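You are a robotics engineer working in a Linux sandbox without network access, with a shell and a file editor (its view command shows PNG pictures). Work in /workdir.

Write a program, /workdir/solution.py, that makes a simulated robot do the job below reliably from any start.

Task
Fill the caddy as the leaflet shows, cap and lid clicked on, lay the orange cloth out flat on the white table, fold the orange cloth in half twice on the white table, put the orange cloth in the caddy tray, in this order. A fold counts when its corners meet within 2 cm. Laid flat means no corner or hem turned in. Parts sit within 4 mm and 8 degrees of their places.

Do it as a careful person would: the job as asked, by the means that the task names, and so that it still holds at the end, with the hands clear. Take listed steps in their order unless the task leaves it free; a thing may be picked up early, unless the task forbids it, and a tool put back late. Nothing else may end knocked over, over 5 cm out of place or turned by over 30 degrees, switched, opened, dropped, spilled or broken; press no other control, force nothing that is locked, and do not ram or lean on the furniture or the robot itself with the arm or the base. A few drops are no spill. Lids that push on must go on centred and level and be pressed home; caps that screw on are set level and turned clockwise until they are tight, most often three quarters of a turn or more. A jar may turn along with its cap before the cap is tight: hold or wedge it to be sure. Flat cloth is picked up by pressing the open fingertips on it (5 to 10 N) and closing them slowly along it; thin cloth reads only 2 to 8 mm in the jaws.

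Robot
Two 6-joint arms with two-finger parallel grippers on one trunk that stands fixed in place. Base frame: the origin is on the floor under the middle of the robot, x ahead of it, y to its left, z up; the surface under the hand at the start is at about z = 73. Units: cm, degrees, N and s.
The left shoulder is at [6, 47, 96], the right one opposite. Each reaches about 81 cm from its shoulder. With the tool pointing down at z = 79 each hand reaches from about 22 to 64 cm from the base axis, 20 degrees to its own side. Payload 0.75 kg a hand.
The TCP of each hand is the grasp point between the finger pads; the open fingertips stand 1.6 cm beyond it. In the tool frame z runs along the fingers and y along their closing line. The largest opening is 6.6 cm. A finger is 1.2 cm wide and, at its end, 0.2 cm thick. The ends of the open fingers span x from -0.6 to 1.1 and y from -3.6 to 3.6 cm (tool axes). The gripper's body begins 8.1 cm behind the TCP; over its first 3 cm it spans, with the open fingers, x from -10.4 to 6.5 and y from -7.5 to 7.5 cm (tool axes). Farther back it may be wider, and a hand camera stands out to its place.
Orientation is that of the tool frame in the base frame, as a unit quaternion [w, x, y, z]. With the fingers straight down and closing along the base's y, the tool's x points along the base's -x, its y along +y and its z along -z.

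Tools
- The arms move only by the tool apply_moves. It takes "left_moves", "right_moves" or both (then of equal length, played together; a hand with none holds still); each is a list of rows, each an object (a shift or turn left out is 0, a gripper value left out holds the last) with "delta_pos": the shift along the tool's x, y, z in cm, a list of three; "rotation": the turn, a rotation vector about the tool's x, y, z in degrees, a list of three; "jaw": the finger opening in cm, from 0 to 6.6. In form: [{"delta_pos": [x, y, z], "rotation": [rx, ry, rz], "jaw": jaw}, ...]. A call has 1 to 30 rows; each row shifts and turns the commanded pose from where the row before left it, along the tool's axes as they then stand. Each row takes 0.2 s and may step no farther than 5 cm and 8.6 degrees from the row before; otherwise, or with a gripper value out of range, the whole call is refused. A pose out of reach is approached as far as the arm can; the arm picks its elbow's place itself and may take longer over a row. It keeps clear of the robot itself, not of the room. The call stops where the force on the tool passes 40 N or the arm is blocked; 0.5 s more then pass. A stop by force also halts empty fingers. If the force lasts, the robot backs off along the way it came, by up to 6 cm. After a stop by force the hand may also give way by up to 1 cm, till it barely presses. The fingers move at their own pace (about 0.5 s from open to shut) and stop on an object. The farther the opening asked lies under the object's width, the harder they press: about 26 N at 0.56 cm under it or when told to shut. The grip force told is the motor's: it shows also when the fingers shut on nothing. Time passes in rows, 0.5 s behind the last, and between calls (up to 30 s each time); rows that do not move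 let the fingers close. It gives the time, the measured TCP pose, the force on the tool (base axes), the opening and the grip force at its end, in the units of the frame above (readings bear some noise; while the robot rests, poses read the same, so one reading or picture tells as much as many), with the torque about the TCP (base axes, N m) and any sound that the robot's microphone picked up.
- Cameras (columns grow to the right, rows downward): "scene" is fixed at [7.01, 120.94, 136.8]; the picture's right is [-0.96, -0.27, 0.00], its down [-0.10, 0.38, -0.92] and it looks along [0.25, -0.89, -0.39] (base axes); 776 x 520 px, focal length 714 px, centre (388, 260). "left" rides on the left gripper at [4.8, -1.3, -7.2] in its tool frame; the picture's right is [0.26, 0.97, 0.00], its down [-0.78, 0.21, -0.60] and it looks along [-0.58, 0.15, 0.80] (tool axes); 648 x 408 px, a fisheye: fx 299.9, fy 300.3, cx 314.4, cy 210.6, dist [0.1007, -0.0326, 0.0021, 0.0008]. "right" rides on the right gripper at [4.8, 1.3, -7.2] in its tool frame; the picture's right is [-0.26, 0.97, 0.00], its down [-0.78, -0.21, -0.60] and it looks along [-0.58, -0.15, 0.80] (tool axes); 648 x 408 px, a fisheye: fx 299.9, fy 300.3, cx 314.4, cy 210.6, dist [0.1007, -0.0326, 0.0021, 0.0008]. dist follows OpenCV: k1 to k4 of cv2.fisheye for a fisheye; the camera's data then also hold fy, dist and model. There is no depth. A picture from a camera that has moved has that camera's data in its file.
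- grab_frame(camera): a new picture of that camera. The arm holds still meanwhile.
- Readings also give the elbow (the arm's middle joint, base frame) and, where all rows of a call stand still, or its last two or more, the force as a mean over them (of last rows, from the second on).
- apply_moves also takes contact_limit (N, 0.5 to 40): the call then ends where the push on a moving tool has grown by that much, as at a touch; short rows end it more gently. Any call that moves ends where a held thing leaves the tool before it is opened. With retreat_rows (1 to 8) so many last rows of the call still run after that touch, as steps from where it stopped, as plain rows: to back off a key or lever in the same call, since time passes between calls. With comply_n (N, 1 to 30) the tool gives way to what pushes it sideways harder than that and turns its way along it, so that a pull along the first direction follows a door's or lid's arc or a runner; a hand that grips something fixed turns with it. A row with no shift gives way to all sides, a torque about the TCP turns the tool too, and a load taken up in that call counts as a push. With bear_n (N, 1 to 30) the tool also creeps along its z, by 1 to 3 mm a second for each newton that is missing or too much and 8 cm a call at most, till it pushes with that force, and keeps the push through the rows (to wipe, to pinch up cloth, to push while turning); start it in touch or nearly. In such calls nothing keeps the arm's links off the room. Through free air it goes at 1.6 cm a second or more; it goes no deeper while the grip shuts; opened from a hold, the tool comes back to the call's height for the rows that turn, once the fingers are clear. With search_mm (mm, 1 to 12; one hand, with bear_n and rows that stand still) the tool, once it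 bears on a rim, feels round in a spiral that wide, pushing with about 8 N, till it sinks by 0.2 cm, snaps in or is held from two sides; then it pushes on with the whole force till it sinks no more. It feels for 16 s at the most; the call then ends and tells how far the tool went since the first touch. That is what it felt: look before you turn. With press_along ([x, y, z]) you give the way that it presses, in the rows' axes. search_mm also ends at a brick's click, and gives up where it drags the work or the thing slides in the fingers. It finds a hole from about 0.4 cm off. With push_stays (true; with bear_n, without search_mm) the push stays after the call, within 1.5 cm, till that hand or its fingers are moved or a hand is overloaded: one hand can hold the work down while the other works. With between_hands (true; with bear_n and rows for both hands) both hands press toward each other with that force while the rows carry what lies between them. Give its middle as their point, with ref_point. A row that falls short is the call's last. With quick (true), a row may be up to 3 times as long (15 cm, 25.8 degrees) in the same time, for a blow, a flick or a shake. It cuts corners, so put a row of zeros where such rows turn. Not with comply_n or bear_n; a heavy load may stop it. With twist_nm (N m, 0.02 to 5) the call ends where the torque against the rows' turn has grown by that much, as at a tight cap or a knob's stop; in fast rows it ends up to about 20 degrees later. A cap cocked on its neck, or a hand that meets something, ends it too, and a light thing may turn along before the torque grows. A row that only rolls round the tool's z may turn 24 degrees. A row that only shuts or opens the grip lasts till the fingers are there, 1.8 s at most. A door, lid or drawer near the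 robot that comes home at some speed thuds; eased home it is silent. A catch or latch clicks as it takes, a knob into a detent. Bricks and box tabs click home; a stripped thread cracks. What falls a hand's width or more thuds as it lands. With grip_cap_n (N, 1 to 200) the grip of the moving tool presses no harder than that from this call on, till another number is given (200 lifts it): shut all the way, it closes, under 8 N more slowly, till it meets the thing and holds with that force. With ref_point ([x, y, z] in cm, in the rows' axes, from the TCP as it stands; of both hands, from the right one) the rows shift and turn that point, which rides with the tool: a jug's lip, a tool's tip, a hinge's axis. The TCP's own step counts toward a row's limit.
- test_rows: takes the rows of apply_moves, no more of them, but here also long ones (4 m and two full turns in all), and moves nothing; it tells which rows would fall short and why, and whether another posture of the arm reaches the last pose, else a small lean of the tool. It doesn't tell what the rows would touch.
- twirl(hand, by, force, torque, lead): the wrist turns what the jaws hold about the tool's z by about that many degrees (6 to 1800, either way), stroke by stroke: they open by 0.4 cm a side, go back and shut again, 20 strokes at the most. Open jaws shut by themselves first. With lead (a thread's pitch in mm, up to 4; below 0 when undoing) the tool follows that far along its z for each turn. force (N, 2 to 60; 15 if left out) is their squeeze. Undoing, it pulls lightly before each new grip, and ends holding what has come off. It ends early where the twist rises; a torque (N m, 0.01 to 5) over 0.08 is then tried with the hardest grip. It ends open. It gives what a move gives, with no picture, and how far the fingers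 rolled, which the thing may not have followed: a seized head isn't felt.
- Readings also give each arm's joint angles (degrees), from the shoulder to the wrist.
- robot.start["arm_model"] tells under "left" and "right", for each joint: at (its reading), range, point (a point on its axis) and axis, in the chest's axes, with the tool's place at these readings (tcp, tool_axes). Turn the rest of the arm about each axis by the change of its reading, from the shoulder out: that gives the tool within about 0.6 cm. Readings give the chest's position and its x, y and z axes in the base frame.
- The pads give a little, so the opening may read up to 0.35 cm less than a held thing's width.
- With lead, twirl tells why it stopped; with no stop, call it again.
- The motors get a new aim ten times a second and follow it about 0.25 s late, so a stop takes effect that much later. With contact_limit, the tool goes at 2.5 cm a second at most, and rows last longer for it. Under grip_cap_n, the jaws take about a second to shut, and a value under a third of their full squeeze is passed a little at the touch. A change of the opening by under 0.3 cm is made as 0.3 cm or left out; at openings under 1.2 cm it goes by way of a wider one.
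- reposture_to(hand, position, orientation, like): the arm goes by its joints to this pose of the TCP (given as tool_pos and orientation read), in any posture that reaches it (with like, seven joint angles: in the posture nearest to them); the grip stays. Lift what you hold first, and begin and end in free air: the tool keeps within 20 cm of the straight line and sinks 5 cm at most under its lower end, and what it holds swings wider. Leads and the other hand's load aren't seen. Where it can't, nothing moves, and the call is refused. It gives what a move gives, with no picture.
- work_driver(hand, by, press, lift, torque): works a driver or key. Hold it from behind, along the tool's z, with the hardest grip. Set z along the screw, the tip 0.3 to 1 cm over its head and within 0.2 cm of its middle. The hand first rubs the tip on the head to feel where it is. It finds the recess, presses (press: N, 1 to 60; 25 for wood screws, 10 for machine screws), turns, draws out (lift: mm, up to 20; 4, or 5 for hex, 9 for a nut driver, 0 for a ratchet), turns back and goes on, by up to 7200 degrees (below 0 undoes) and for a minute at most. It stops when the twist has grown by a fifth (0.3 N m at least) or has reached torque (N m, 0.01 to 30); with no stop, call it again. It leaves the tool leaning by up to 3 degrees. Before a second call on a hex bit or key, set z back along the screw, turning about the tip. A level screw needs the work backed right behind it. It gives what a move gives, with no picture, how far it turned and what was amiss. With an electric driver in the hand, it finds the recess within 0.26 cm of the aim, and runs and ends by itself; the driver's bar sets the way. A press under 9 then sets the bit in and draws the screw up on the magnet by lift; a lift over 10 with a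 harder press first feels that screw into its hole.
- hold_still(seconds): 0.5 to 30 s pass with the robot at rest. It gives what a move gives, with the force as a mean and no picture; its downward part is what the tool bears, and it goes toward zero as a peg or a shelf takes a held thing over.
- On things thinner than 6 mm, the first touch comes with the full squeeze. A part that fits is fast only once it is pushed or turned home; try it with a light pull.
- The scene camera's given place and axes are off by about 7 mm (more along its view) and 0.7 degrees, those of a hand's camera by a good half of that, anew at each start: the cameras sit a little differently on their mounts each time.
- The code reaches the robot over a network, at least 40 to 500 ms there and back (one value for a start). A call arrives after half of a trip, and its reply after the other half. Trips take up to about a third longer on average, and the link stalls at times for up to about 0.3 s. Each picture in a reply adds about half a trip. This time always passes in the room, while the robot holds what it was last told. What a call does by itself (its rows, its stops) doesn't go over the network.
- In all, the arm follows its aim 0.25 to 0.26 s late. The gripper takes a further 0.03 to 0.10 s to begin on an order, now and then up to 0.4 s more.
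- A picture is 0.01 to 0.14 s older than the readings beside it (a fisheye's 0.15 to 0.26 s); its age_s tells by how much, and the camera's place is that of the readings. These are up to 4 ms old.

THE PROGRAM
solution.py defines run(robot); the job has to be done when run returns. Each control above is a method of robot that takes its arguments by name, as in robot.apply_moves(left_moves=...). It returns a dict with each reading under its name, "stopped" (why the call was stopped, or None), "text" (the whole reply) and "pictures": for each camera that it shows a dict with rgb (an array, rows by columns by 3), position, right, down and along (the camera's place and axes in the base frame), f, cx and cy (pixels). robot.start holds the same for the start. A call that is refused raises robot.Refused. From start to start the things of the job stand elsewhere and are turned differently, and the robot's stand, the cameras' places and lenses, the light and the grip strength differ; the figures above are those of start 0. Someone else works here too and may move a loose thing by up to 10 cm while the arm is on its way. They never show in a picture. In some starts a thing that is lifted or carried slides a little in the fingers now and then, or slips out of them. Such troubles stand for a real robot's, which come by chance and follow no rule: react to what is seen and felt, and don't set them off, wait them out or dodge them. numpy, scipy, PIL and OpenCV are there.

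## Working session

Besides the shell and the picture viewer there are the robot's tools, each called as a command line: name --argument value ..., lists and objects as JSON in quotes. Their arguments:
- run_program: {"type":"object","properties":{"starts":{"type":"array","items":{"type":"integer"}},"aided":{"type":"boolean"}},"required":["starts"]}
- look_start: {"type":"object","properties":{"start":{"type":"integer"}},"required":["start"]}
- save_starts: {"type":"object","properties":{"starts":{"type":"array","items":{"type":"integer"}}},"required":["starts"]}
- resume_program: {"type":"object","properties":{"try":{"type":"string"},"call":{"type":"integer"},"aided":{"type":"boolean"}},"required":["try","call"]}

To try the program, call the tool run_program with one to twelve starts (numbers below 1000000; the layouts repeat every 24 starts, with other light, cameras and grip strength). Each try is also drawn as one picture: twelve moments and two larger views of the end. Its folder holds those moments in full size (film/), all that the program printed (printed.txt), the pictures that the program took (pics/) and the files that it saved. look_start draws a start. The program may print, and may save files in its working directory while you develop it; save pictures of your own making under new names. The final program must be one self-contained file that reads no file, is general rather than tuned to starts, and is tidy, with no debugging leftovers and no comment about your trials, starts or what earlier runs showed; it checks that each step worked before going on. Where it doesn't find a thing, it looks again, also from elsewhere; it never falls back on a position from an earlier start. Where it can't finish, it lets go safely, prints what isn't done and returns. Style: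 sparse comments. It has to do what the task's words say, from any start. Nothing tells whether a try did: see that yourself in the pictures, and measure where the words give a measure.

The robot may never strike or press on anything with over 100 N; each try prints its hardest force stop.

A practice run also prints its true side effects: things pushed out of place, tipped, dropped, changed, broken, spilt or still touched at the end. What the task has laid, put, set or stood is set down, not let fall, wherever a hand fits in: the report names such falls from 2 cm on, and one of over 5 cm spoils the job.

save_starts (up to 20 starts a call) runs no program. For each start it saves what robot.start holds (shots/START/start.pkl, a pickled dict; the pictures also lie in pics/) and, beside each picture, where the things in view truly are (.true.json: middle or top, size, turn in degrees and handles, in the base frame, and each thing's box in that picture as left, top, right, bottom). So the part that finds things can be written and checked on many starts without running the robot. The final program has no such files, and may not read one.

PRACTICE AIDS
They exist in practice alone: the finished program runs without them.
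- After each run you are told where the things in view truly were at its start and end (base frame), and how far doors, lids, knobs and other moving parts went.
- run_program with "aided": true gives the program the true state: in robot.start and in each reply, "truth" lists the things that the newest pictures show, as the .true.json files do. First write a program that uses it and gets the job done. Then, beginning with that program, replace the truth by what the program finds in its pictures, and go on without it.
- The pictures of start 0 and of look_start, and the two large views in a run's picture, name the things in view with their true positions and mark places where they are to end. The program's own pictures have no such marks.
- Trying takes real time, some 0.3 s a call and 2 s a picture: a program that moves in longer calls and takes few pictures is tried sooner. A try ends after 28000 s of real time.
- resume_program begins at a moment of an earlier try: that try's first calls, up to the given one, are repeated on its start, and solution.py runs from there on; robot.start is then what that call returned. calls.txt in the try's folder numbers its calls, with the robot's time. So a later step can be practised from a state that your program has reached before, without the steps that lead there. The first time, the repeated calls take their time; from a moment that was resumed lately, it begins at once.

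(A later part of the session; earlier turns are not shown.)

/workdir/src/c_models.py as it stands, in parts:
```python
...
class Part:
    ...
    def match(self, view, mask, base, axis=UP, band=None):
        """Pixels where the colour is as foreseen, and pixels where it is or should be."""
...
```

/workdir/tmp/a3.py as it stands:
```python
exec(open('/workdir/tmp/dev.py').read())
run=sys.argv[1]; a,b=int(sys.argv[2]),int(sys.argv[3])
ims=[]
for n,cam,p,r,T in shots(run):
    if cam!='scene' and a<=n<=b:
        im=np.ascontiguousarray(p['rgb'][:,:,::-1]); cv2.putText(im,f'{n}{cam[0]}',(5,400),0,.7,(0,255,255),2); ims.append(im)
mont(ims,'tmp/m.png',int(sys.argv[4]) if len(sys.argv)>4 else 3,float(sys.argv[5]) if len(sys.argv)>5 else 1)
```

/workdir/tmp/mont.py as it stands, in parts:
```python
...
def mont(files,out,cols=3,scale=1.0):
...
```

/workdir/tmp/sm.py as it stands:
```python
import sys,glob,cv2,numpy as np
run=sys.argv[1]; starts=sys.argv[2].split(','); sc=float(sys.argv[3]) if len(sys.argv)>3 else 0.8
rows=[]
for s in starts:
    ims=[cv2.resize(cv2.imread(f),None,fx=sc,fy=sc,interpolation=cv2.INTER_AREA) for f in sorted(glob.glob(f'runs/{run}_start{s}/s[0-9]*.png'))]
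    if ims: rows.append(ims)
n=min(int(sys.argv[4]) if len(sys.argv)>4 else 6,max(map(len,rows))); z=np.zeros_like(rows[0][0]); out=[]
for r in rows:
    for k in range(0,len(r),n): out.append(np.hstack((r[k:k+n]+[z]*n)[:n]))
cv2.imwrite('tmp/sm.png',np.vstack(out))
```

run_program --starts '[0,1,2,3,5,6,7,9,10,14]' --aided true

```text
start 0: the program ran to its end; ended at 275 s after 119 calls; force stops 0; side effects: care spray on the floor; care cap on the floor; picture: runs/010_start0/film.png
truly, at the start (base frame, cm): screen spray middle [31.5, -15.2, 77.8], turned 131.0 degrees; dust brush middle [28.4, -21.0, 79.1], turned -84.0 degrees; putty tin middle [28.5, -33.4, 74.8], turned -22.0 degrees; spray cap middle [34.3, 11.9, 74.5], turned 134.0 degrees; putty lid middle [36.2, -3.2, 73.6], turned 49.0 degrees; orange cloth middle [53.6, 0.9, 74.7], its own corners [[44.5, 8.4, 74.0], [47.2, 2.6, 73.1], [54.4, -11.3, 73.1], [58.9, 3.6, 75.0]], 30% lying open; white table top [56.8, 28.0, 73.0], turned -90.0 degrees; caddy tray top [45.3, -25.0, 73.6], turned -90.0 degrees; brush stand middle [28.4, -21.0, 74.2], turned -84.0 degrees; cleaning caddy middle [48.2, -25.0, 74.8], turned -90.0 degrees; leaflet middle [77.2, -3.2, 86.3], turned -91.0 degrees; green t-shirt middle [50.2, 49.2, 76.5], its own corners (two of the hem, then the upper outer ends) [[52.6, 43.1, 73.1], [47.9, 48.2, 73.1], [51.2, 59.9, 73.1], [54.0, 51.6, 73.1]], the middle of its top edge [52.3, 50.7, 80.7], 17% lying open
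truly, at the end (base frame, cm): screen spray middle [34.7, -23.2, 1.6], turned -148.0 degrees; dust brush middle [28.4, -21.0, 79.1], turned -84.0 degrees; putty tin middle [28.5, -33.4, 74.8], turned -22.0 degrees; orange cloth middle [40.9, 5.0, 73.6], its own corners [[39.7, 23.4, 73.2], [42.6, 5.2, 73.1], [40.2, -13.3, 73.4], [46.9, 8.3, 73.1]], 44% lying open; white table top [56.8, 28.0, 73.0], turned -90.0 degrees; caddy tray top [45.3, -25.0, 73.6], turned -90.0 degrees; brush stand middle [28.4, -21.0, 74.2], turned -84.0 degrees; cleaning caddy middle [48.2, -25.0, 74.8], turned -90.0 degrees

start 1: the program ran to its end; ended at 181 s after 89 calls; force stops 0; side effects: care spray on the floor; care cap on the floor; care lid on the floor; picture: runs/010_start1/film.png
truly, at the start (base frame, cm): screen spray middle [28.9, -20.0, 77.8], turned -38.0 degrees; dust brush middle [32.2, -35.8, 79.1], turned -92.0 degrees; putty tin middle [31.8, -43.1, 74.8], turned -101.0 degrees; spray cap middle [28.8, -10.6, 74.5], turned 57.0 degrees; putty lid middle [41.8, -21.4, 73.6], turned -86.0 degrees; orange cloth middle [54.5, -11.1, 74.5], its own corners [[43.1, -7.2, 73.7], [48.4, -10.7, 73.1], [60.1, -19.0, 73.1], [59.4, -6.1, 74.7]], 30% lying open; white table top [56.8, 18.0, 73.0], turned -90.0 degrees; caddy tray top [45.3, -35.0, 73.6], turned -90.0 degrees; brush stand middle [32.2, -35.8, 74.2], turned -92.0 degrees; cleaning caddy middle [48.2, -35.0, 74.8], turned -90.0 degrees
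truly, at the end (base frame, cm): dust brush middle [32.2, -35.8, 79.1], turned -92.0 degrees; putty tin middle [31.8, -43.1, 74.8], turned -101.0 degrees; spray cap middle [82.7, -92.5, 1.5], turned 138.0 degrees; orange cloth middle [29.3, -2.6, 73.7], its own corners [[26.1, 15.7, 73.1], [38.3, -3.8, 73.1], [28.5, -12.1, 74.0], [39.3, -4.1, 75.1]], 38% lying open; white table top [56.8, 18.0, 73.0], turned -90.0 degrees; caddy tray top [45.3, -35.0, 73.6], turned -90.0 degrees; brush stand middle [32.2, -35.8, 74.2], turned -92.0 degrees; green t-shirt middle [50.2, 39.1, 76.5], its own corners (two of the hem, then the upper outer ends) [[52.6, 33.1, 73.1], [47.9, 38.2, 73.1], [51.2, 49.9, 73.1], [54.1, 41.6, 73.1]], the middle of its top edge [52.4, 40.7, 80.7], 17% lying open

start 2: the program ran to its end; ended at 234 s after 109 calls; force stops 0; side effects: care spray on the floor; care cap on the floor; care lid on the floor; picture: runs/010_start2/film.png
truly, at the start (base frame, cm): screen spray middle [43.1, -11.5, 77.8], turned -151.0 degrees; dust brush middle [33.8, -34.1, 79.1], turned -112.0 degrees; putty tin middle [32.3, -24.2, 74.8], turned 30.0 degrees; spray cap middle [30.9, -12.7, 74.5], turned 98.0 degrees; putty lid middle [40.0, 2.9, 73.6], turned -162.0 degrees; orange cloth middle [57.7, -3.4, 74.9], its own corners [[48.7, 0.8, 73.7], [50.6, -4.4, 73.1], [65.1, -11.0, 73.1], [60.6, 4.2, 73.1]], 24% lying open; white table top [61.8, 23.0, 73.0], turned -90.0 degrees; caddy tray top [50.3, -30.0, 73.6], turned -90.0 degrees; brush stand middle [33.8, -34.1, 74.2], turned -112.0 degrees; cleaning caddy middle [53.2, -30.0, 74.8], turned -90.0 degrees
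truly, at the end (base frame, cm): dust brush middle [33.8, -34.1, 79.1], turned -112.0 degrees; putty tin middle [32.3, -24.2, 74.8], turned 30.0 degrees; spray cap middle [-3.4, -41.5, 1.5], turned -40.0 degrees; orange cloth middle [42.3, 0.6, 73.5], its own corners [[47.0, 11.9, 73.3], [31.3, -3.8, 74.1], [40.5, -17.4, 73.1], [57.3, 3.4, 74.0]], 59% lying open; white table top [61.8, 23.0, 73.0], turned -90.0 degrees; caddy tray top [50.3, -30.0, 73.6], turned -90.0 degrees; cleaning caddy middle [53.2, -30.0, 74.8], turned -90.0 degrees; brush stand middle [33.8, -34.1, 74.2], turned -112.0 degrees

start 3: the program ran to its end; ended at 263 s after 110 calls; force stops 0; side effects: care spray on the floor; care cap on the floor; picture: runs/010_start3/film.png
truly, at the start (base frame, cm): screen spray middle [38.6, -0.6, 77.8], turned -166.0 degrees; dust brush middle [35.6, -30.5, 79.1], turned -90.0 degrees; putty tin middle [36.0, -37.6, 74.8], turned -133.0 degrees; spray cap middle [44.0, -13.2, 74.5], turned -169.0 degrees; putty lid middle [34.1, -23.5, 73.6], turned 7.0 degrees; orange cloth middle [55.2, -5.3, 75.1], its own corners [[46.6, -1.1, 73.1], [49.5, -5.8, 73.1], [62.3, -12.0, 73.1], [53.9, 0.9, 73.1]], 22% lying open; white table top [61.8, 23.0, 73.0], turned -90.0 degrees; caddy tray top [50.3, -30.0, 73.6], turned -90.0 degrees; brush stand middle [35.6, -30.5, 74.2], turned -90.0 degrees; cleaning caddy middle [53.2, -30.0, 74.8], turned -90.0 degrees
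truly, at the end (base frame, cm): screen spray middle [24.8, -8.8, 1.6], turned 169.0 degrees; dust brush middle [35.6, -30.7, 79.1], turned -90.0 degrees; putty tin middle [36.0, -37.6, 74.8], turned -133.0 degrees; spray cap middle [31.6, -11.4, 1.5], turned 101.0 degrees; putty lid middle [34.1, -23.5, 73.6], turned 7.0 degrees; orange cloth middle [48.5, -30.7, 74.9], its own corners [[48.2, -43.0, 73.2], [44.7, -31.0, 74.0], [48.4, -27.6, 73.7], [43.7, -40.1, 75.4]], 26% lying open; white table top [61.8, 23.0, 73.0], turned -90.0 degrees; caddy tray top [50.3, -30.0, 73.6], turned -90.0 degrees; brush stand middle [35.6, -30.5, 74.2], turned -90.0 degrees; cleaning caddy middle [53.2, -30.0, 74.8], turned -90.0 degrees; green t-shirt middle [55.2, 44.1, 76.5], its own corners (two of the hem, then the upper outer ends) [[57.6, 38.1, 73.1], [52.9, 43.2, 73.1], [56.2, 54.9, 73.1], [59.1, 46.6, 73.1]], the middle of its top edge [57.4, 45.7, 80.7], 17% lying open; leaflet middle [77.7, -20.1, 86.3], turned -89.0 degrees; folded green t-shirt middle [48.3, 76.2, 76.1], turned -89.0 degrees

start 5: the program ran to its end; ended at 362 s after 159 calls; force stops 0; side effects: care spray on the floor; care cap on the floor; care lid on the floor; picture: runs/010_start5/film.png
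truly, at the start (base frame, cm): screen spray middle [35.6, -4.5, 77.8], turned 3.0 degrees; dust brush middle [29.7, -16.1, 79.1], turned -90.0 degrees; putty tin middle [29.3, -27.2, 74.8], turned -111.0 degrees; spray cap middle [36.2, 15.4, 74.5], turned -96.0 degrees; putty lid middle [33.2, 5.5, 73.6], turned 2.0 degrees; orange cloth middle [52.7, 2.6, 74.3], its own corners [[44.3, 9.6, 73.2], [45.3, 2.9, 73.1], [56.2, -6.5, 73.1], [57.3, 7.2, 74.5]], 30% lying open; white table top [56.8, 33.0, 73.0], turned -90.0 degrees; caddy tray top [45.3, -20.0, 73.6], turned -90.0 degrees; brush stand middle [29.7, -16.1, 74.2], turned -90.0 degrees; cleaning caddy middle [48.2, -20.0, 74.8], turned -90.0 degrees
truly, at the end (base frame, cm): dust brush middle [29.7, -16.1, 79.1], turned -90.0 degrees; putty tin middle [29.3, -27.2, 74.8], turned -111.0 degrees; orange cloth middle [45.0, -23.0, 75.3], its own corners [[40.8, -24.2, 73.7], [38.9, -22.7, 75.0], [52.1, -26.0, 73.7], [42.5, -18.4, 73.6]], 17% lying open; white table top [56.8, 33.0, 73.0], turned -90.0 degrees; caddy tray top [45.3, -20.0, 73.6], turned -90.0 degrees; brush stand middle [29.7, -16.1, 74.2], turned -90.0 degrees; cleaning caddy middle [48.2, -20.0, 74.8], turned -90.0 degrees; green t-shirt middle [50.2, 54.1, 76.5], its own corners (two of the hem, then the upper outer ends) [[52.6, 48.1, 73.1], [47.9, 53.2, 73.1], [51.2, 64.9, 73.1], [54.1, 56.6, 73.1]], the middle of its top edge [52.4, 55.7, 80.7], 17% lying open; leaflet middle [75.8, -7.7, 86.3], turned -91.0 degrees

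start 6: the program ran to its end; ended at 245 s after 118 calls; force stops 0; side effects: care spray on the floor; care cap on the floor; care lid is still touched; picture: runs/010_start6/film.png
truly, at the start (base frame, cm): screen spray middle [28.8, -17.0, 77.8], turned 172.0 degrees; dust brush middle [29.1, -22.9, 79.1], turned -82.0 degrees; putty tin middle [29.1, -32.0, 74.8], turned 83.0 degrees; spray cap middle [33.1, -10.8, 74.5], turned 29.0 degrees; putty lid middle [36.8, 14.5, 73.6], turned -83.0 degrees; orange cloth middle [51.2, -1.9, 74.9], its own corners [[42.6, 4.0, 73.3], [43.2, -2.3, 73.1], [57.1, -11.4, 73.1], [52.9, 3.9, 73.6]], 23% lying open; white table top [56.8, 28.0, 73.0], turned -90.0 degrees; caddy tray top [45.3, -25.0, 73.6], turned -90.0 degrees; cleaning caddy middle [48.2, -25.0, 74.8], turned -90.0 degrees; brush stand middle [29.1, -22.9, 74.2], turned -82.0 degrees; leaflet middle [75.9, -13.9, 86.3], turned -86.0 degrees
truly, at the end (base frame, cm): dust brush middle [29.1, -22.9, 79.1], turned -82.0 degrees; putty tin middle [29.1, -32.0, 74.8], turned 83.0 degrees; orange cloth middle [39.4, 7.1, 74.1], its own corners [[40.5, 14.0, 74.3], [43.2, 17.3, 73.1], [46.4, -0.7, 73.8], [39.8, -6.3, 73.1]], 33% lying open; white table top [56.8, 28.0, 73.0], turned -90.0 degrees; caddy tray top [45.3, -25.0, 73.6], turned -90.0 degrees; brush stand middle [29.1, -22.9, 74.2], turned -82.0 degrees; cleaning caddy middle [48.2, -25.0, 74.8], turned -90.0 degrees

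start 7: the program ran to its end; ended at 329 s after 124 calls; force stops 0; side effects: care spray on the floor; care tin on the floor; picture: runs/010_start7/film.png
truly, at the start (base frame, cm): screen spray middle [38.8, -2.5, 77.8], turned 122.0 degrees; dust brush middle [30.2, -44.2, 79.1], turned -100.0 degrees; putty tin middle [34.1, -26.0, 74.8], turned -35.0 degrees; spray cap middle [29.4, -38.5, 74.5], turned 106.0 degrees; putty lid middle [31.4, -15.3, 73.6], turned 161.0 degrees; orange cloth middle [52.0, -16.9, 74.4], its own corners [[41.6, -10.9, 73.6], [46.9, -16.3, 73.1], [56.1, -26.4, 73.1], [56.2, -12.1, 75.6]], 31% lying open; white table top [56.8, 13.0, 73.0], turned -90.0 degrees; caddy tray top [45.3, -40.0, 73.6], turned -90.0 degrees; brush stand middle [30.2, -44.2, 74.2], turned -100.0 degrees; cleaning caddy middle [48.2, -40.0, 74.8], turned -90.0 degrees; green t-shirt middle [50.2, 34.1, 76.5], its own corners (two of the hem, then the upper outer ends) [[52.6, 28.1, 73.1], [47.9, 33.2, 73.1], [51.2, 44.9, 73.1], [54.1, 36.6, 73.1]], the middle of its top edge [52.4, 35.7, 80.7], 17% lying open
truly, at the end (base frame, cm): dust brush middle [30.2, -44.2, 79.1], turned -100.0 degrees; spray cap middle [29.4, -38.5, 74.5], turned 106.0 degrees; putty lid middle [34.2, -6.7, 73.6], turned 167.0 degrees; orange cloth middle [44.6, -41.8, 75.4], its own corners [[43.3, -48.8, 79.3], [46.5, -46.3, 73.9], [41.7, -45.9, 73.7], [45.4, -31.8, 73.7]], 18% lying open; white table top [56.8, 13.0, 73.0], turned -90.0 degrees; caddy tray top [45.3, -40.0, 73.6], turned -90.0 degrees; brush stand middle [30.2, -44.2, 74.2], turned -100.0 degrees; cleaning caddy middle [48.2, -40.0, 74.8], turned -90.0 degrees; green t-shirt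 middle [50.2, 34.1, 76.5], its own corners (two of the hem, then the upper outer ends) [[52.6, 28.1, 73.1], [47.9, 33.2, 73.1], [51.2, 44.9, 73.1], [54.1, 36.6, 73.1]], the middle of its top edge [52.4, 35.7, 80.7], 17% lying open; folded green t-shirt middle [43.3, 66.2, 76.1], turned -89.0 degrees; folded green t-shirt middle [44.1, 66.7, 74.0], turned -91.0 degrees; leaflet middle [73.7, -29.6, 86.3], turned -89.0 degrees

start 9: the program ran to its end; ended at 267 s after 104 calls; force stops 0; side effects: care spray on the floor; picture: runs/010_start9/film.png
truly, at the start (base frame, cm): screen spray middle [31.4, -27.0, 77.8], turned -32.0 degrees; dust brush middle [28.9, -36.9, 79.1], turned -80.0 degrees; putty tin middle [30.3, -44.1, 74.8], turned -168.0 degrees; spray cap middle [33.3, 2.5, 74.5], turned -54.0 degrees; putty lid middle [35.8, -19.7, 73.6], turned -5.0 degrees; orange cloth middle [53.0, -12.6, 75.1], its own corners [[47.0, -4.6, 73.4], [48.3, -11.4, 73.1], [56.7, -22.2, 73.1], [53.6, -8.9, 73.1]], 20% lying open; white table top [56.8, 18.0, 73.0], turned -90.0 degrees; caddy tray top [45.3, -35.0, 73.6], turned -90.0 degrees; brush stand middle [28.9, -36.9, 74.2], turned -80.0 degrees; cleaning caddy middle [48.2, -35.0, 74.8], turned -90.0 degrees; green t-shirt middle [50.2, 39.1, 76.5], its own corners (two of the hem, then the upper outer ends) [[52.6, 33.1, 73.1], [47.9, 38.2, 73.1], [51.2, 49.9, 73.1], [54.1, 41.6, 73.1]], the middle of its top edge [52.4, 40.7, 80.7], 17% lying open
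truly, at the end (base frame, cm): dust brush middle [28.9, -36.9, 79.1], turned -80.0 degrees; putty tin middle [30.3, -44.1, 74.8], turned -168.0 degrees; putty lid middle [6.1, -19.5, 5.2], turned 12.0 degrees; orange cloth middle [40.7, 12.8, 74.2], its own corners [[42.7, 13.5, 74.5], [49.6, 5.2, 73.5], [44.6, 6.0, 73.1], [33.4, 8.1, 74.4]], 28% lying open; white table top [56.8, 18.0, 73.0], turned -90.0 degrees; caddy tray top [45.3, -35.0, 73.6], turned -90.0 degrees; green t-shirt middle [50.2, 39.1, 76.5], its own corners (two of the hem, then the upper outer ends) [[52.6, 33.1, 73.1], [47.9, 38.2, 73.1], [51.2, 49.9, 73.1], [54.1, 41.6, 73.1]], the middle of its top edge [52.4, 40.7, 80.7], 17% lying open; brush stand middle [28.9, -36.9, 74.2], turned -80.0 degrees

start 10: the program ran to its end; ended at 290 s after 122 calls; force stops 0; side effects: care cap on the floor; care lid on the floor; picture: runs/010_start10/film.png
truly, at the start (base frame, cm): screen spray middle [32.1, -5.5, 77.8], turned 2.0 degrees; dust brush middle [28.6, -35.0, 79.1], turned -97.0 degrees; putty tin middle [28.1, -42.3, 74.8], turned -37.0 degrees; spray cap middle [38.2, -20.4, 74.5], turned 20.0 degrees; putty lid middle [36.5, -12.0, 73.6], turned -177.0 degrees; orange cloth middle [51.2, -9.7, 74.7], its own corners [[43.0, -3.5, 73.6], [45.2, -10.5, 73.0], [55.0, -19.3, 73.1], [52.6, -4.0, 73.6]], 23% lying open; white table top [56.8, 18.0, 73.0], turned -90.0 degrees; caddy tray top [45.3, -35.0, 73.6], turned -90.0 degrees; cleaning caddy middle [48.2, -35.0, 74.8], turned -90.0 degrees; brush stand middle [28.6, -35.0, 74.2], turned -97.0 degrees
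truly, at the end (base frame, cm): dust brush middle [28.6, -35.0, 79.1], turned -97.0 degrees; putty tin middle [28.1, -42.3, 74.8], turned -37.0 degrees; putty lid middle [5.7, -93.5, 0.6], turned 107.0 degrees; orange cloth middle [27.9, -1.6, 73.5], its own corners [[28.2, 15.2, 73.1], [33.7, 3.4, 74.1], [32.8, -12.3, 73.1], [34.4, 2.9, 73.9]], 40% lying open; white table top [56.8, 18.0, 73.0], turned -90.0 degrees; caddy tray top [45.3, -35.0, 73.6], turned -90.0 degrees; brush stand middle [28.6, -35.0, 74.2], turned -97.0 degrees; green t-shirt middle [50.2, 39.1, 76.5], its own corners (two of the hem, then the upper outer ends) [[52.6, 33.1, 73.1], [47.9, 38.2, 73.1], [51.2, 49.9, 73.1], [54.1, 41.6, 73.1]], the middle of its top edge [52.4, 40.7, 80.7], 17% lying open

start 14: the program ran to its end; ended at 228 s after 97 calls; force stops 0; side effects: none; picture: runs/010_start14/film.png
truly, at the start (base frame, cm): screen spray middle [31.9, -19.6, 77.8], turned -31.0 degrees; dust brush middle [31.0, -25.7, 79.1], turned -80.0 degrees; putty tin middle [28.5, -33.4, 74.8], turned 37.0 degrees; spray cap middle [34.3, -1.8, 74.5], turned -115.0 degrees; putty lid middle [29.2, -9.1, 73.6], turned 106.0 degrees; orange cloth middle [47.6, -1.8, 74.8], its own corners [[37.0, 0.9, 73.5], [41.5, -3.6, 73.1], [55.2, -8.8, 73.1], [48.1, 4.7, 74.6]], 24% lying open; white table top [56.8, 28.0, 73.0], turned -90.0 degrees; caddy tray top [45.3, -25.0, 73.6], turned -90.0 degrees; brush stand middle [31.0, -25.7, 74.2], turned -80.0 degrees; cleaning caddy middle [48.2, -25.0, 74.8], turned -90.0 degrees; leaflet middle [75.6, -4.4, 86.3], turned -88.0 degrees
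truly, at the end (base frame, cm): screen spray middle [31.9, -19.6, 77.8], turned -31.0 degrees; dust brush middle [31.0, -25.7, 79.1], turned -80.0 degrees; putty tin middle [28.5, -33.4, 74.8], turned 37.0 degrees; orange cloth middle [42.1, 16.0, 74.1], its own corners [[46.9, 26.4, 73.1], [40.4, 19.0, 73.3], [46.0, 15.2, 73.3], [39.3, 3.3, 73.1]], 33% lying open; white table top [56.8, 28.0, 73.0], turned -90.0 degrees; caddy tray top [44.8, -26.4, 73.6], turned -92.0 degrees; brush stand middle [31.0, -25.7, 74.2], turned -80.0 degrees; cleaning caddy middle [47.7, -26.5, 74.8], turned -92.0 degrees
```

```bash
cd /workdir && python3 tmp/sm.py 010 0,1,2,3,5 0.82 7 && cp tmp/sm.png tmp/sm1.png && python3 tmp/sm.py 010 6,7,9,10,14 0.82 7; grep -H STOP runs/010_*/notes.txt | cut -c10-130
```

```text
start0/notes.txt:44 STOP left hand out of rea
start0/notes.txt:114 STOP stopped in row 3 (left hand): the held thing left the tool; the commanded pose is now the 
start14/notes.txt:63 STOP stopped in row 17 (right hand): the held thing left the tool; the commanded pose is now th
start2/notes.txt:104 STOP stopped in row 3 (right hand): the held thing left the tool; the commanded pose is now the
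start6/notes.txt:47 STOP right hand out of re
start6/notes.txt:48 STOP right hand out of re
start6/notes.txt:49 STOP right hand out of re
start6/notes.txt:50 STOP right hand out of re
start6/notes.txt:52 STOP right hand out of re
start6/notes.txt:54 STOP right hand out of re
start6/notes.txt:55 STOP right hand out of re
start6/notes.txt:57 STOP right hand out of re
start6/notes.txt:61 STOP stopped in row 4 (left hand): the arm was blocked (hand on the other arm); the commanded p
start6/notes.txt:114 STOP right hand out of re
start7/notes.txt:55 STOP right hand out of re
start9/notes.txt:53 STOP stopped in row 11 (left hand): the held thing left the tool; the commanded pose is now the
```

View /workdir/tmp/sm1.png

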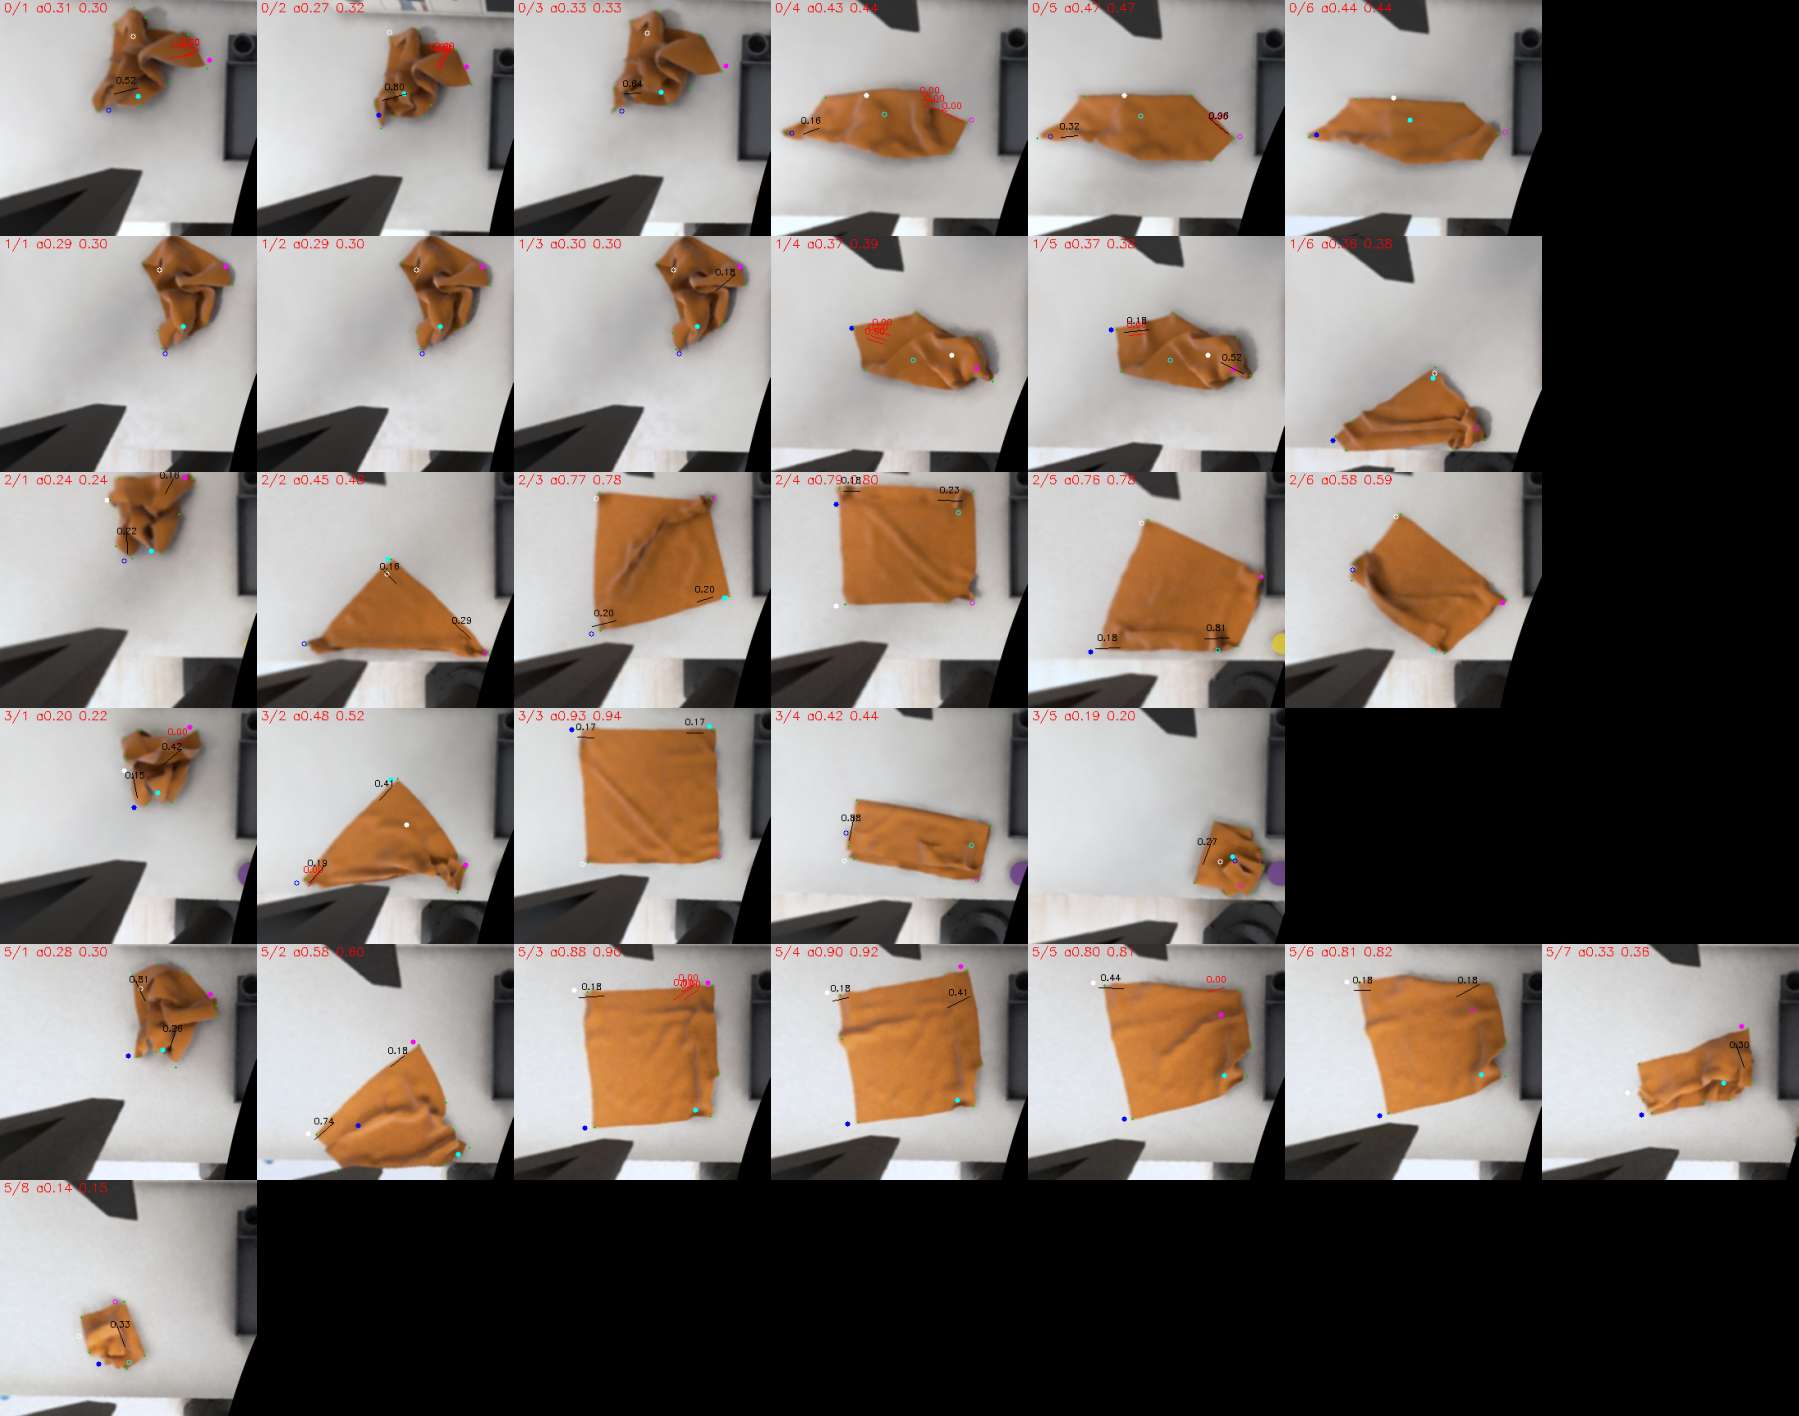

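View /workdir/tmp/sm.png

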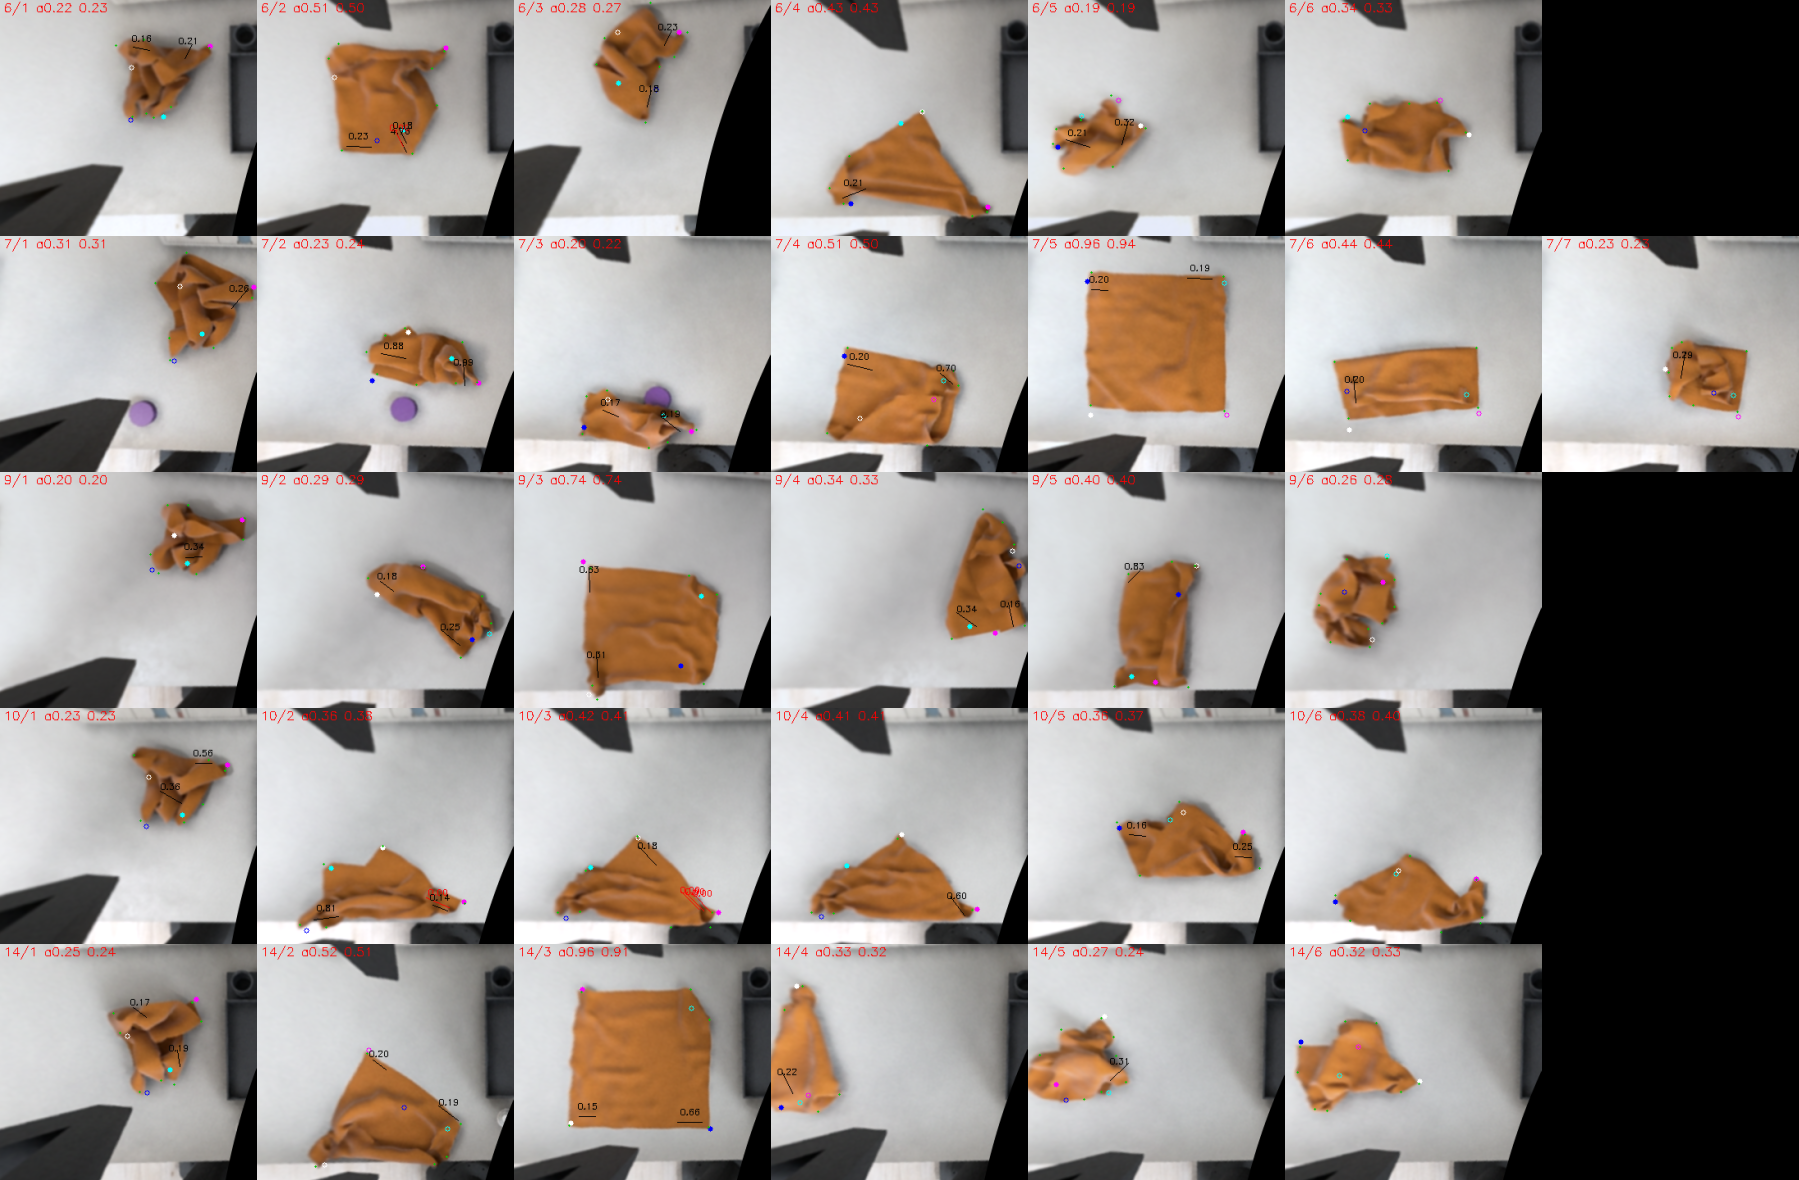

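```bash
cd /workdir && cat > tmp/a7.py <<'E'
import re,glob,sys,numpy as np
out=[]
for run in sorted(glob.glob(f'runs/{sys.argv[1]}_start*')):
    for l in open(run+'/notes.txt'):
        m=re.match(r'(\d+)\s+pinch (\w) (\d).*off \[(.*?)\] yaw (\S+) lean (\S+) op (\S+) margin (\S+) GAP (\S+) \((.*)\)',l)
        if m: out.append((int(run.split('start')[1]),m[2]=='r',int(m[3]),float(m[6]),float(m[8]),float(m[9]),*map(float,m[10].split(',')),float(m[4].split()[2])))
o=np.array(out,float)
def st(name,k):
    g=o[k,5]; print('%-14s n %3d miss %.2f thin %.2f mid %.2f thick %.2f'%(name,k.sum(),(g<.08).mean(),((g>=.08)&(g<.3)).mean(),((g>=.3)&(g<.5)).mean(),(g>=.5).mean()))
for name,col in (('right',1),('attempt',2),('op',6),('force',7),('pace',8)):
    for v in np.unique(o[:,col]): st(f'{name} {v}',o[:,col]==v)
st('lean<15',o[:,3]<15); st('lean>=15',o[:,3]>=15); st('margin<.7',o[:,4]<.7); st('margin>=.7',o[:,4]>=.7)
print(o[o[:,5]<.08].round(1).tolist())
E
python3 tmp/a7.py 010; sed -n '/FLAT/,$p' runs/010_start3/notes.txt | cut -c1-150;  sed -n '/FLAT/,$p' runs/010_start7/notes.txt | cut -c1-150 | head -14
```

```text
right 0.0      n  48 miss 0.10 thin 0.58 mid 0.12 thick 0.19
right 1.0      n  61 miss 0.33 thin 0.39 mid 0.11 thick 0.16
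attempt 0.0    n  90 miss 0.13 thin 0.53 mid 0.13 thick 0.20
attempt 1.0    n  12 miss 0.58 thin 0.25 mid 0.08 thick 0.08
attempt 2.0    n   7 miss 0.86 thin 0.14 mid 0.00 thick 0.00
op 3.2         n  46 miss 0.30 thin 0.54 mid 0.07 thick 0.09
op 4.8         n  57 miss 0.19 thin 0.42 mid 0.14 thick 0.25
op 5.0         n   6 miss 0.00 thin 0.50 mid 0.33 thick 0.17
force 6.0      n  51 miss 0.24 thin 0.55 mid 0.08 thick 0.14
force 10.0     n  58 miss 0.22 thin 0.41 mid 0.16 thick 0.21
pace 0.32      n  55 miss 0.31 thin 0.40 mid 0.16 thick 0.13
pace 0.6       n  54 miss 0.15 thin 0.56 mid 0.07 thick 0.22
lean<15        n  72 miss 0.18 thin 0.50 mid 0.08 thick 0.24
lean>=15       n  37 miss 0.32 thin 0.43 mid 0.19 thick 0.05
margin<.7      n  22 miss 0.09 thin 0.45 mid 0.14 thick 0.32
margin>=.7     n  87 miss 0.26 thin 0.48 mid 0.11 thick 0.14
[[0.0, 1.0, 0.0, 15.0, 0.9, 0.0, 3.2, 6.0, 0.3, 2.8], [0.0, 1.0, 1.0, 18.0, 0.9, 0.0, 3.2, 6.0, 0.3, 2.8], [0.0, 1.0, 2.0, 21.0, 1.5, 0.0, 4.8, 10.0, 0.6, 3.9], [0.0, 1.0, 0.0, 18.0, 0.5, 0.0, 4.8, 10.0, 0.6, 2.3], [0.0, 1.0, 1.0, 18.0, 1.0, 0.0, 4.8, 10.0, 0.3, 2.5], [0.0, 1.0, 2.0, 21.0, 1.0, 0.0, 4.8, 10.0, 0.3, 2.5], [0.0, 1.0, 0.0, 0.0, 1.0, 0.0, 4.8, 6.0, 0.3, 0.1], [0.0, 1.0, 1.0, 9.0, 1.2, 0.0, 4.8, 6.0, 0.6, 0.2], [0.0, 1.0, 2.0, 21.0, 1.5, 0.0, 3.2, 6.0, 0.3, 0.4], [0.0, 1.0, 0.0, 0.0, 1.5, 0.0, 3.2, 6.0, 0.3, 0.0], [1.0, 0.0, 0.0, 0.0, 0.8, 0.0, 3.2, 10.0, 0.3, -0.2], [1.0, 0.0, 1.0, 0.0, 1.2, 0.0, 3.2, 10.0, 0.3, -0.2], [1.0, 0.0, 2.0, 0.0, 1.7, 0.0, 3.2, 10.0, 0.6, -0.2], [1.0, 0.0, 0.0, 3.0, 1.4, 0.0, 3.2, 6.0, 0.6, -0.1], [10.0, 1.0, 0.0, 0.0, 0.7, 0.0, 4.8, 6.0, 0.3, -0.2], [10.0, 1.0, 0.0, 0.0, 0.9, 0.0, 4.8, 10.0, 0.3, 1.9], [10.0, 1.0, 1.0, 0.0, 1.2, 0.0, 4.8, 6.0, 0.3, 2.1], [10.0, 1.0, 2.0, 0.0, 1.3, 0.0, 4.8, 10.0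, 0.6, 2.1], [3.0, 1.0, 0.0, 18.0, 0.8, 0.0, 3.2, 6.0, 0.6, 0.5], [3.0, 0.0, 0.0, 0.0, 0.7, 0.0, 3.2, 6.0, 0.3, 0.0], [5.0, 1.0, 0.0, 33.0, 1.1, 0.0, 3.2, 6.0, 0.3, 0.7], [5.0, 1.0, 1.0, 33.0, 0.9, 0.0, 3.2, 10.0, 0.3, 0.7], [5.0, 1.0, 2.0, 36.0, 1.9, 0.0, 4.8, 10.0, 0.3, 0.8], [5.0, 1.0, 0.0, 33.0, 1.4, 0.0, 3.2, 10.0, 0.3, 0.7], [6.0, 1.0, 1.0, 0.0, 1.4, 0.0, 3.2, 10.0, 0.6, 2.0]]
FLAT
72  pinch l 0 [60.5 11. ] off [-0.2  0.1  0.6] yaw 0 lean 18 op 3.2 margin 0.98 GAP 0.17 (3.2, 6, 0.32)
75  pinch r 0 [ 61.3 -10.1] off [-0.1 -0.1  0.7] yaw 0 lean 30 op 3.2 margin 0.64 GAP 0.17 (3.2, 10, 0.6)
78    fold l tip [41.2 10.2 76.9] end [38.8  8.5] gap 0.15 target [36.  12.2] seen [36.8 11.1]
78    fold r tip [ 41.5 -11.4  76. ] end [ 37.1 -12.1] gap 0.15 target [ 37.4 -13.3] seen [ 36.1 -14.5]
       [ 43.8  11.1  77.2  43.  -12.6  75.3  36.6 -14.9  73.7  36.   11.7  73.7]
81    fold l tip [38.5  8.5 73.8] end [38.8  8.5] gap 0.15
82    fold r tip [ 37.  -12.2  73.6] end [ 37.1 -12.1] gap 0.15
       [ 41.4  10.3  74.6  38.9 -13.8  73.2  33.  -15.2  74.2  36.2  11.1  73.8]
85 SURVEY 4 area 0.42 open 0.44 [ 41.6  10.5  74.2  39.2 -14.   73.4  32.6 -15.2  74.   36.3  10.8  73.8] flat False stray 1.32
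90  pinch r 0 [42.8  9.5] off [-0.1 -0.1  0.6] yaw 79 lean 30 op 5.0 margin 1.79 GAP 0.88 (5.0, 6, 0.32)
92    fold r tip [ 37.8 -12.5  77. ] end [ 37.5 -16.6] gap 0.24 target [ 37.6 -16.8] seen [ 37.6 -16.8]
       [ 38.5 -10.   77.9  39.3 -14.3  73.4  33.1 -15.9  73.4  39.1  -9.7  74.8]
95    fold r tip [ 37.2 -16.7  73.9] end [ 37.5 -16.6] gap 0.24
       [ 38.5 -15.   76.2  38.3 -15.   73.2  32.5 -17.   73.5  37.7 -12.7  74.1]
99 SURVEY 5 area 0.19 open 0.20 [ 36.3 -15.4  76.6  37.  -14.8  73.2  31.5 -16.4  73.4  36.1 -12.5  75. ] flat False stray 2.25
104  pinch r 0 [38.  -9.9] off [-0.   0.   0.4] yaw 69 lean 0 op 5.0 margin 1.69 GAP 0.27 (5.0, 10, 0.6)
106    hang [ 49.7 -36.6  90.9] [ 47.  -40.1  75.6  48.2 -33.7  79.8  49.3 -30.4  81.   44.4 -41.7  79.2]
END [ 48.2 -43.   73.2  44.7 -31.   74.   48.4 -27.6  73.7  43.7 -40.1  75.4] [ 50.3 -30.   73. ]
FLAT
87  pinch l 0 [55.7  9.1] off [-0.2  0.1  0.2] yaw -2 lean 15 op 3.2 margin 0.75 GAP 0.2 (3.2, 6, 0.32)
90  pinch r 0 [ 57.9 -10.2] off [-0.1 -0.3  0.6] yaw -2 lean 27 op 4.8 margin 0.63 GAP 0.19 (4.8, 6, 0.6)
93    fold l tip [36.8  9.7 77.1] end [33.7  8.8] gap 0.2 target [31.4 11.6] seen [32.  11.1]
93    fold r tip [ 38.7 -11.2  77. ] end [ 34.5 -12.7] gap 0.19 target [ 33.2 -13.3] seen [ 32.8 -15.5]
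       [ 38.6  11.   77.3  38.9 -11.   77.7  32.7 -15.1  73.5  30.   10.9  73.1]
96    fold l tip [33.6  8.7 73.9] end [33.7  8.8] gap 0.2
97    fold r tip [ 34.4 -12.8  73.7] end [ 34.5 -12.7] gap 0.19
       [ 35.6   9.9  73.8  34.8 -12.4  74.4  31.6 -15.1  73.5  28.3  10.4  73.1]
100 SURVEY 6 area 0.44 open 0.44 [ 35.7  11.   74.   35.1 -12.4  73.4  31.4 -14.8  73.5  28.2  10.5  73.1] flat False stray 0.66
105  pinch r 0 [36.2  9.7] off [-0.1 -0.3 -0.7] yaw 95 lean 27 op 5.0 margin 1.52 GAP 0.2 (5.0, 6, 0.32)
107    fold r tip [37.1 -8.2 76.7] end [ 38.  -11.4] gap 0.2 target [ 38.8 -14.8] seen [ 38.8 -14.8]
       [ 35.8  -5.7  77.5  35.6 -13.1  73.4  32.  -15.5  73.5  37.8   2.8  73.1]
110    fold r tip [ 38.1 -11.4  73.8] end [ 38.  -11.4] gap 0.2
```

```bash
cd /workdir && ls runs/010_start7/pics | grep png | tail -22 | tr '\n' ' '; python3 tmp/a3.py runs/010_start7 126 300 4 0.72
```

```text
079_right.png 084_right.png 085_left.png 088_left.png 092_right.png 100_right.png 103_right.png 108_right.png 110_left.png 114_right.png 118_left.png 120_right.png 123_left.png 124_right.png 128_right.png 131_right.png 136_right.png 139_right.png 143_right.png 146_right.png 151_right.png 156_right.png 
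```

View /workdir/tmp/m.png

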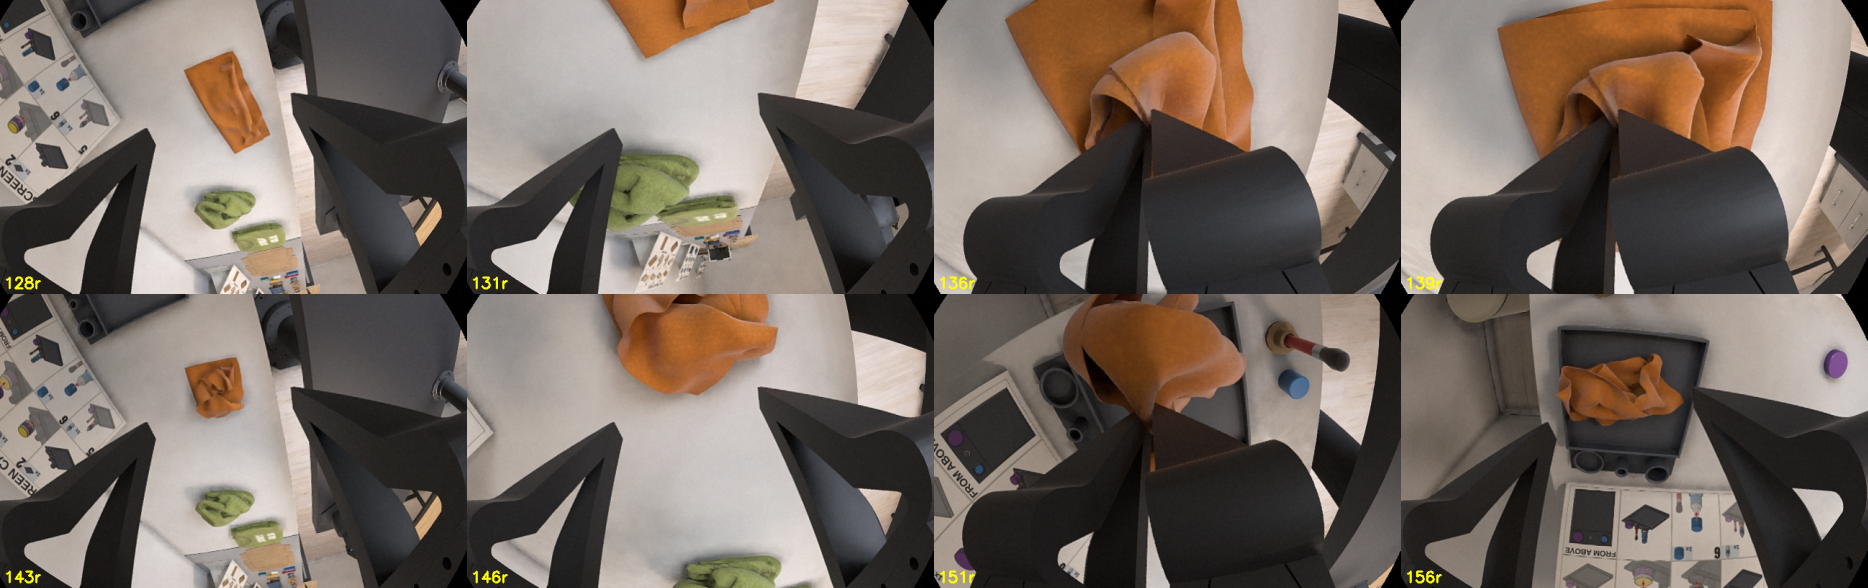

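```bash
cd /workdir && python3 - <<'E'
import cv2,numpy as np,sys
sys.path.insert(0,'tmp'); from mont import mont
def z(f,x,y,w=300,h=190):
    im=cv2.imread(f)[y:y+h,x:x+w].astype(np.float32); g=im[...,2]
    im=np.clip((im-im.mean((0,1)))*1.0+im.mean((0,1)),0,255)
    return cv2.resize(np.uint8(np.clip(im*1.25,0,255)),None,fx=3,fy=3,interpolation=cv2.INTER_CUBIC)
mont([z('runs/010_start7/pics/139_right.png',220,0),z('runs/010_start7/pics/123_left.png',150,0),z('runs/010_start7/pics/118_left.png',150,0),z('runs/010_start7/pics/120_right.png',200,0)],'tmp/m.png',2)
E
```

```text
(no output)
```

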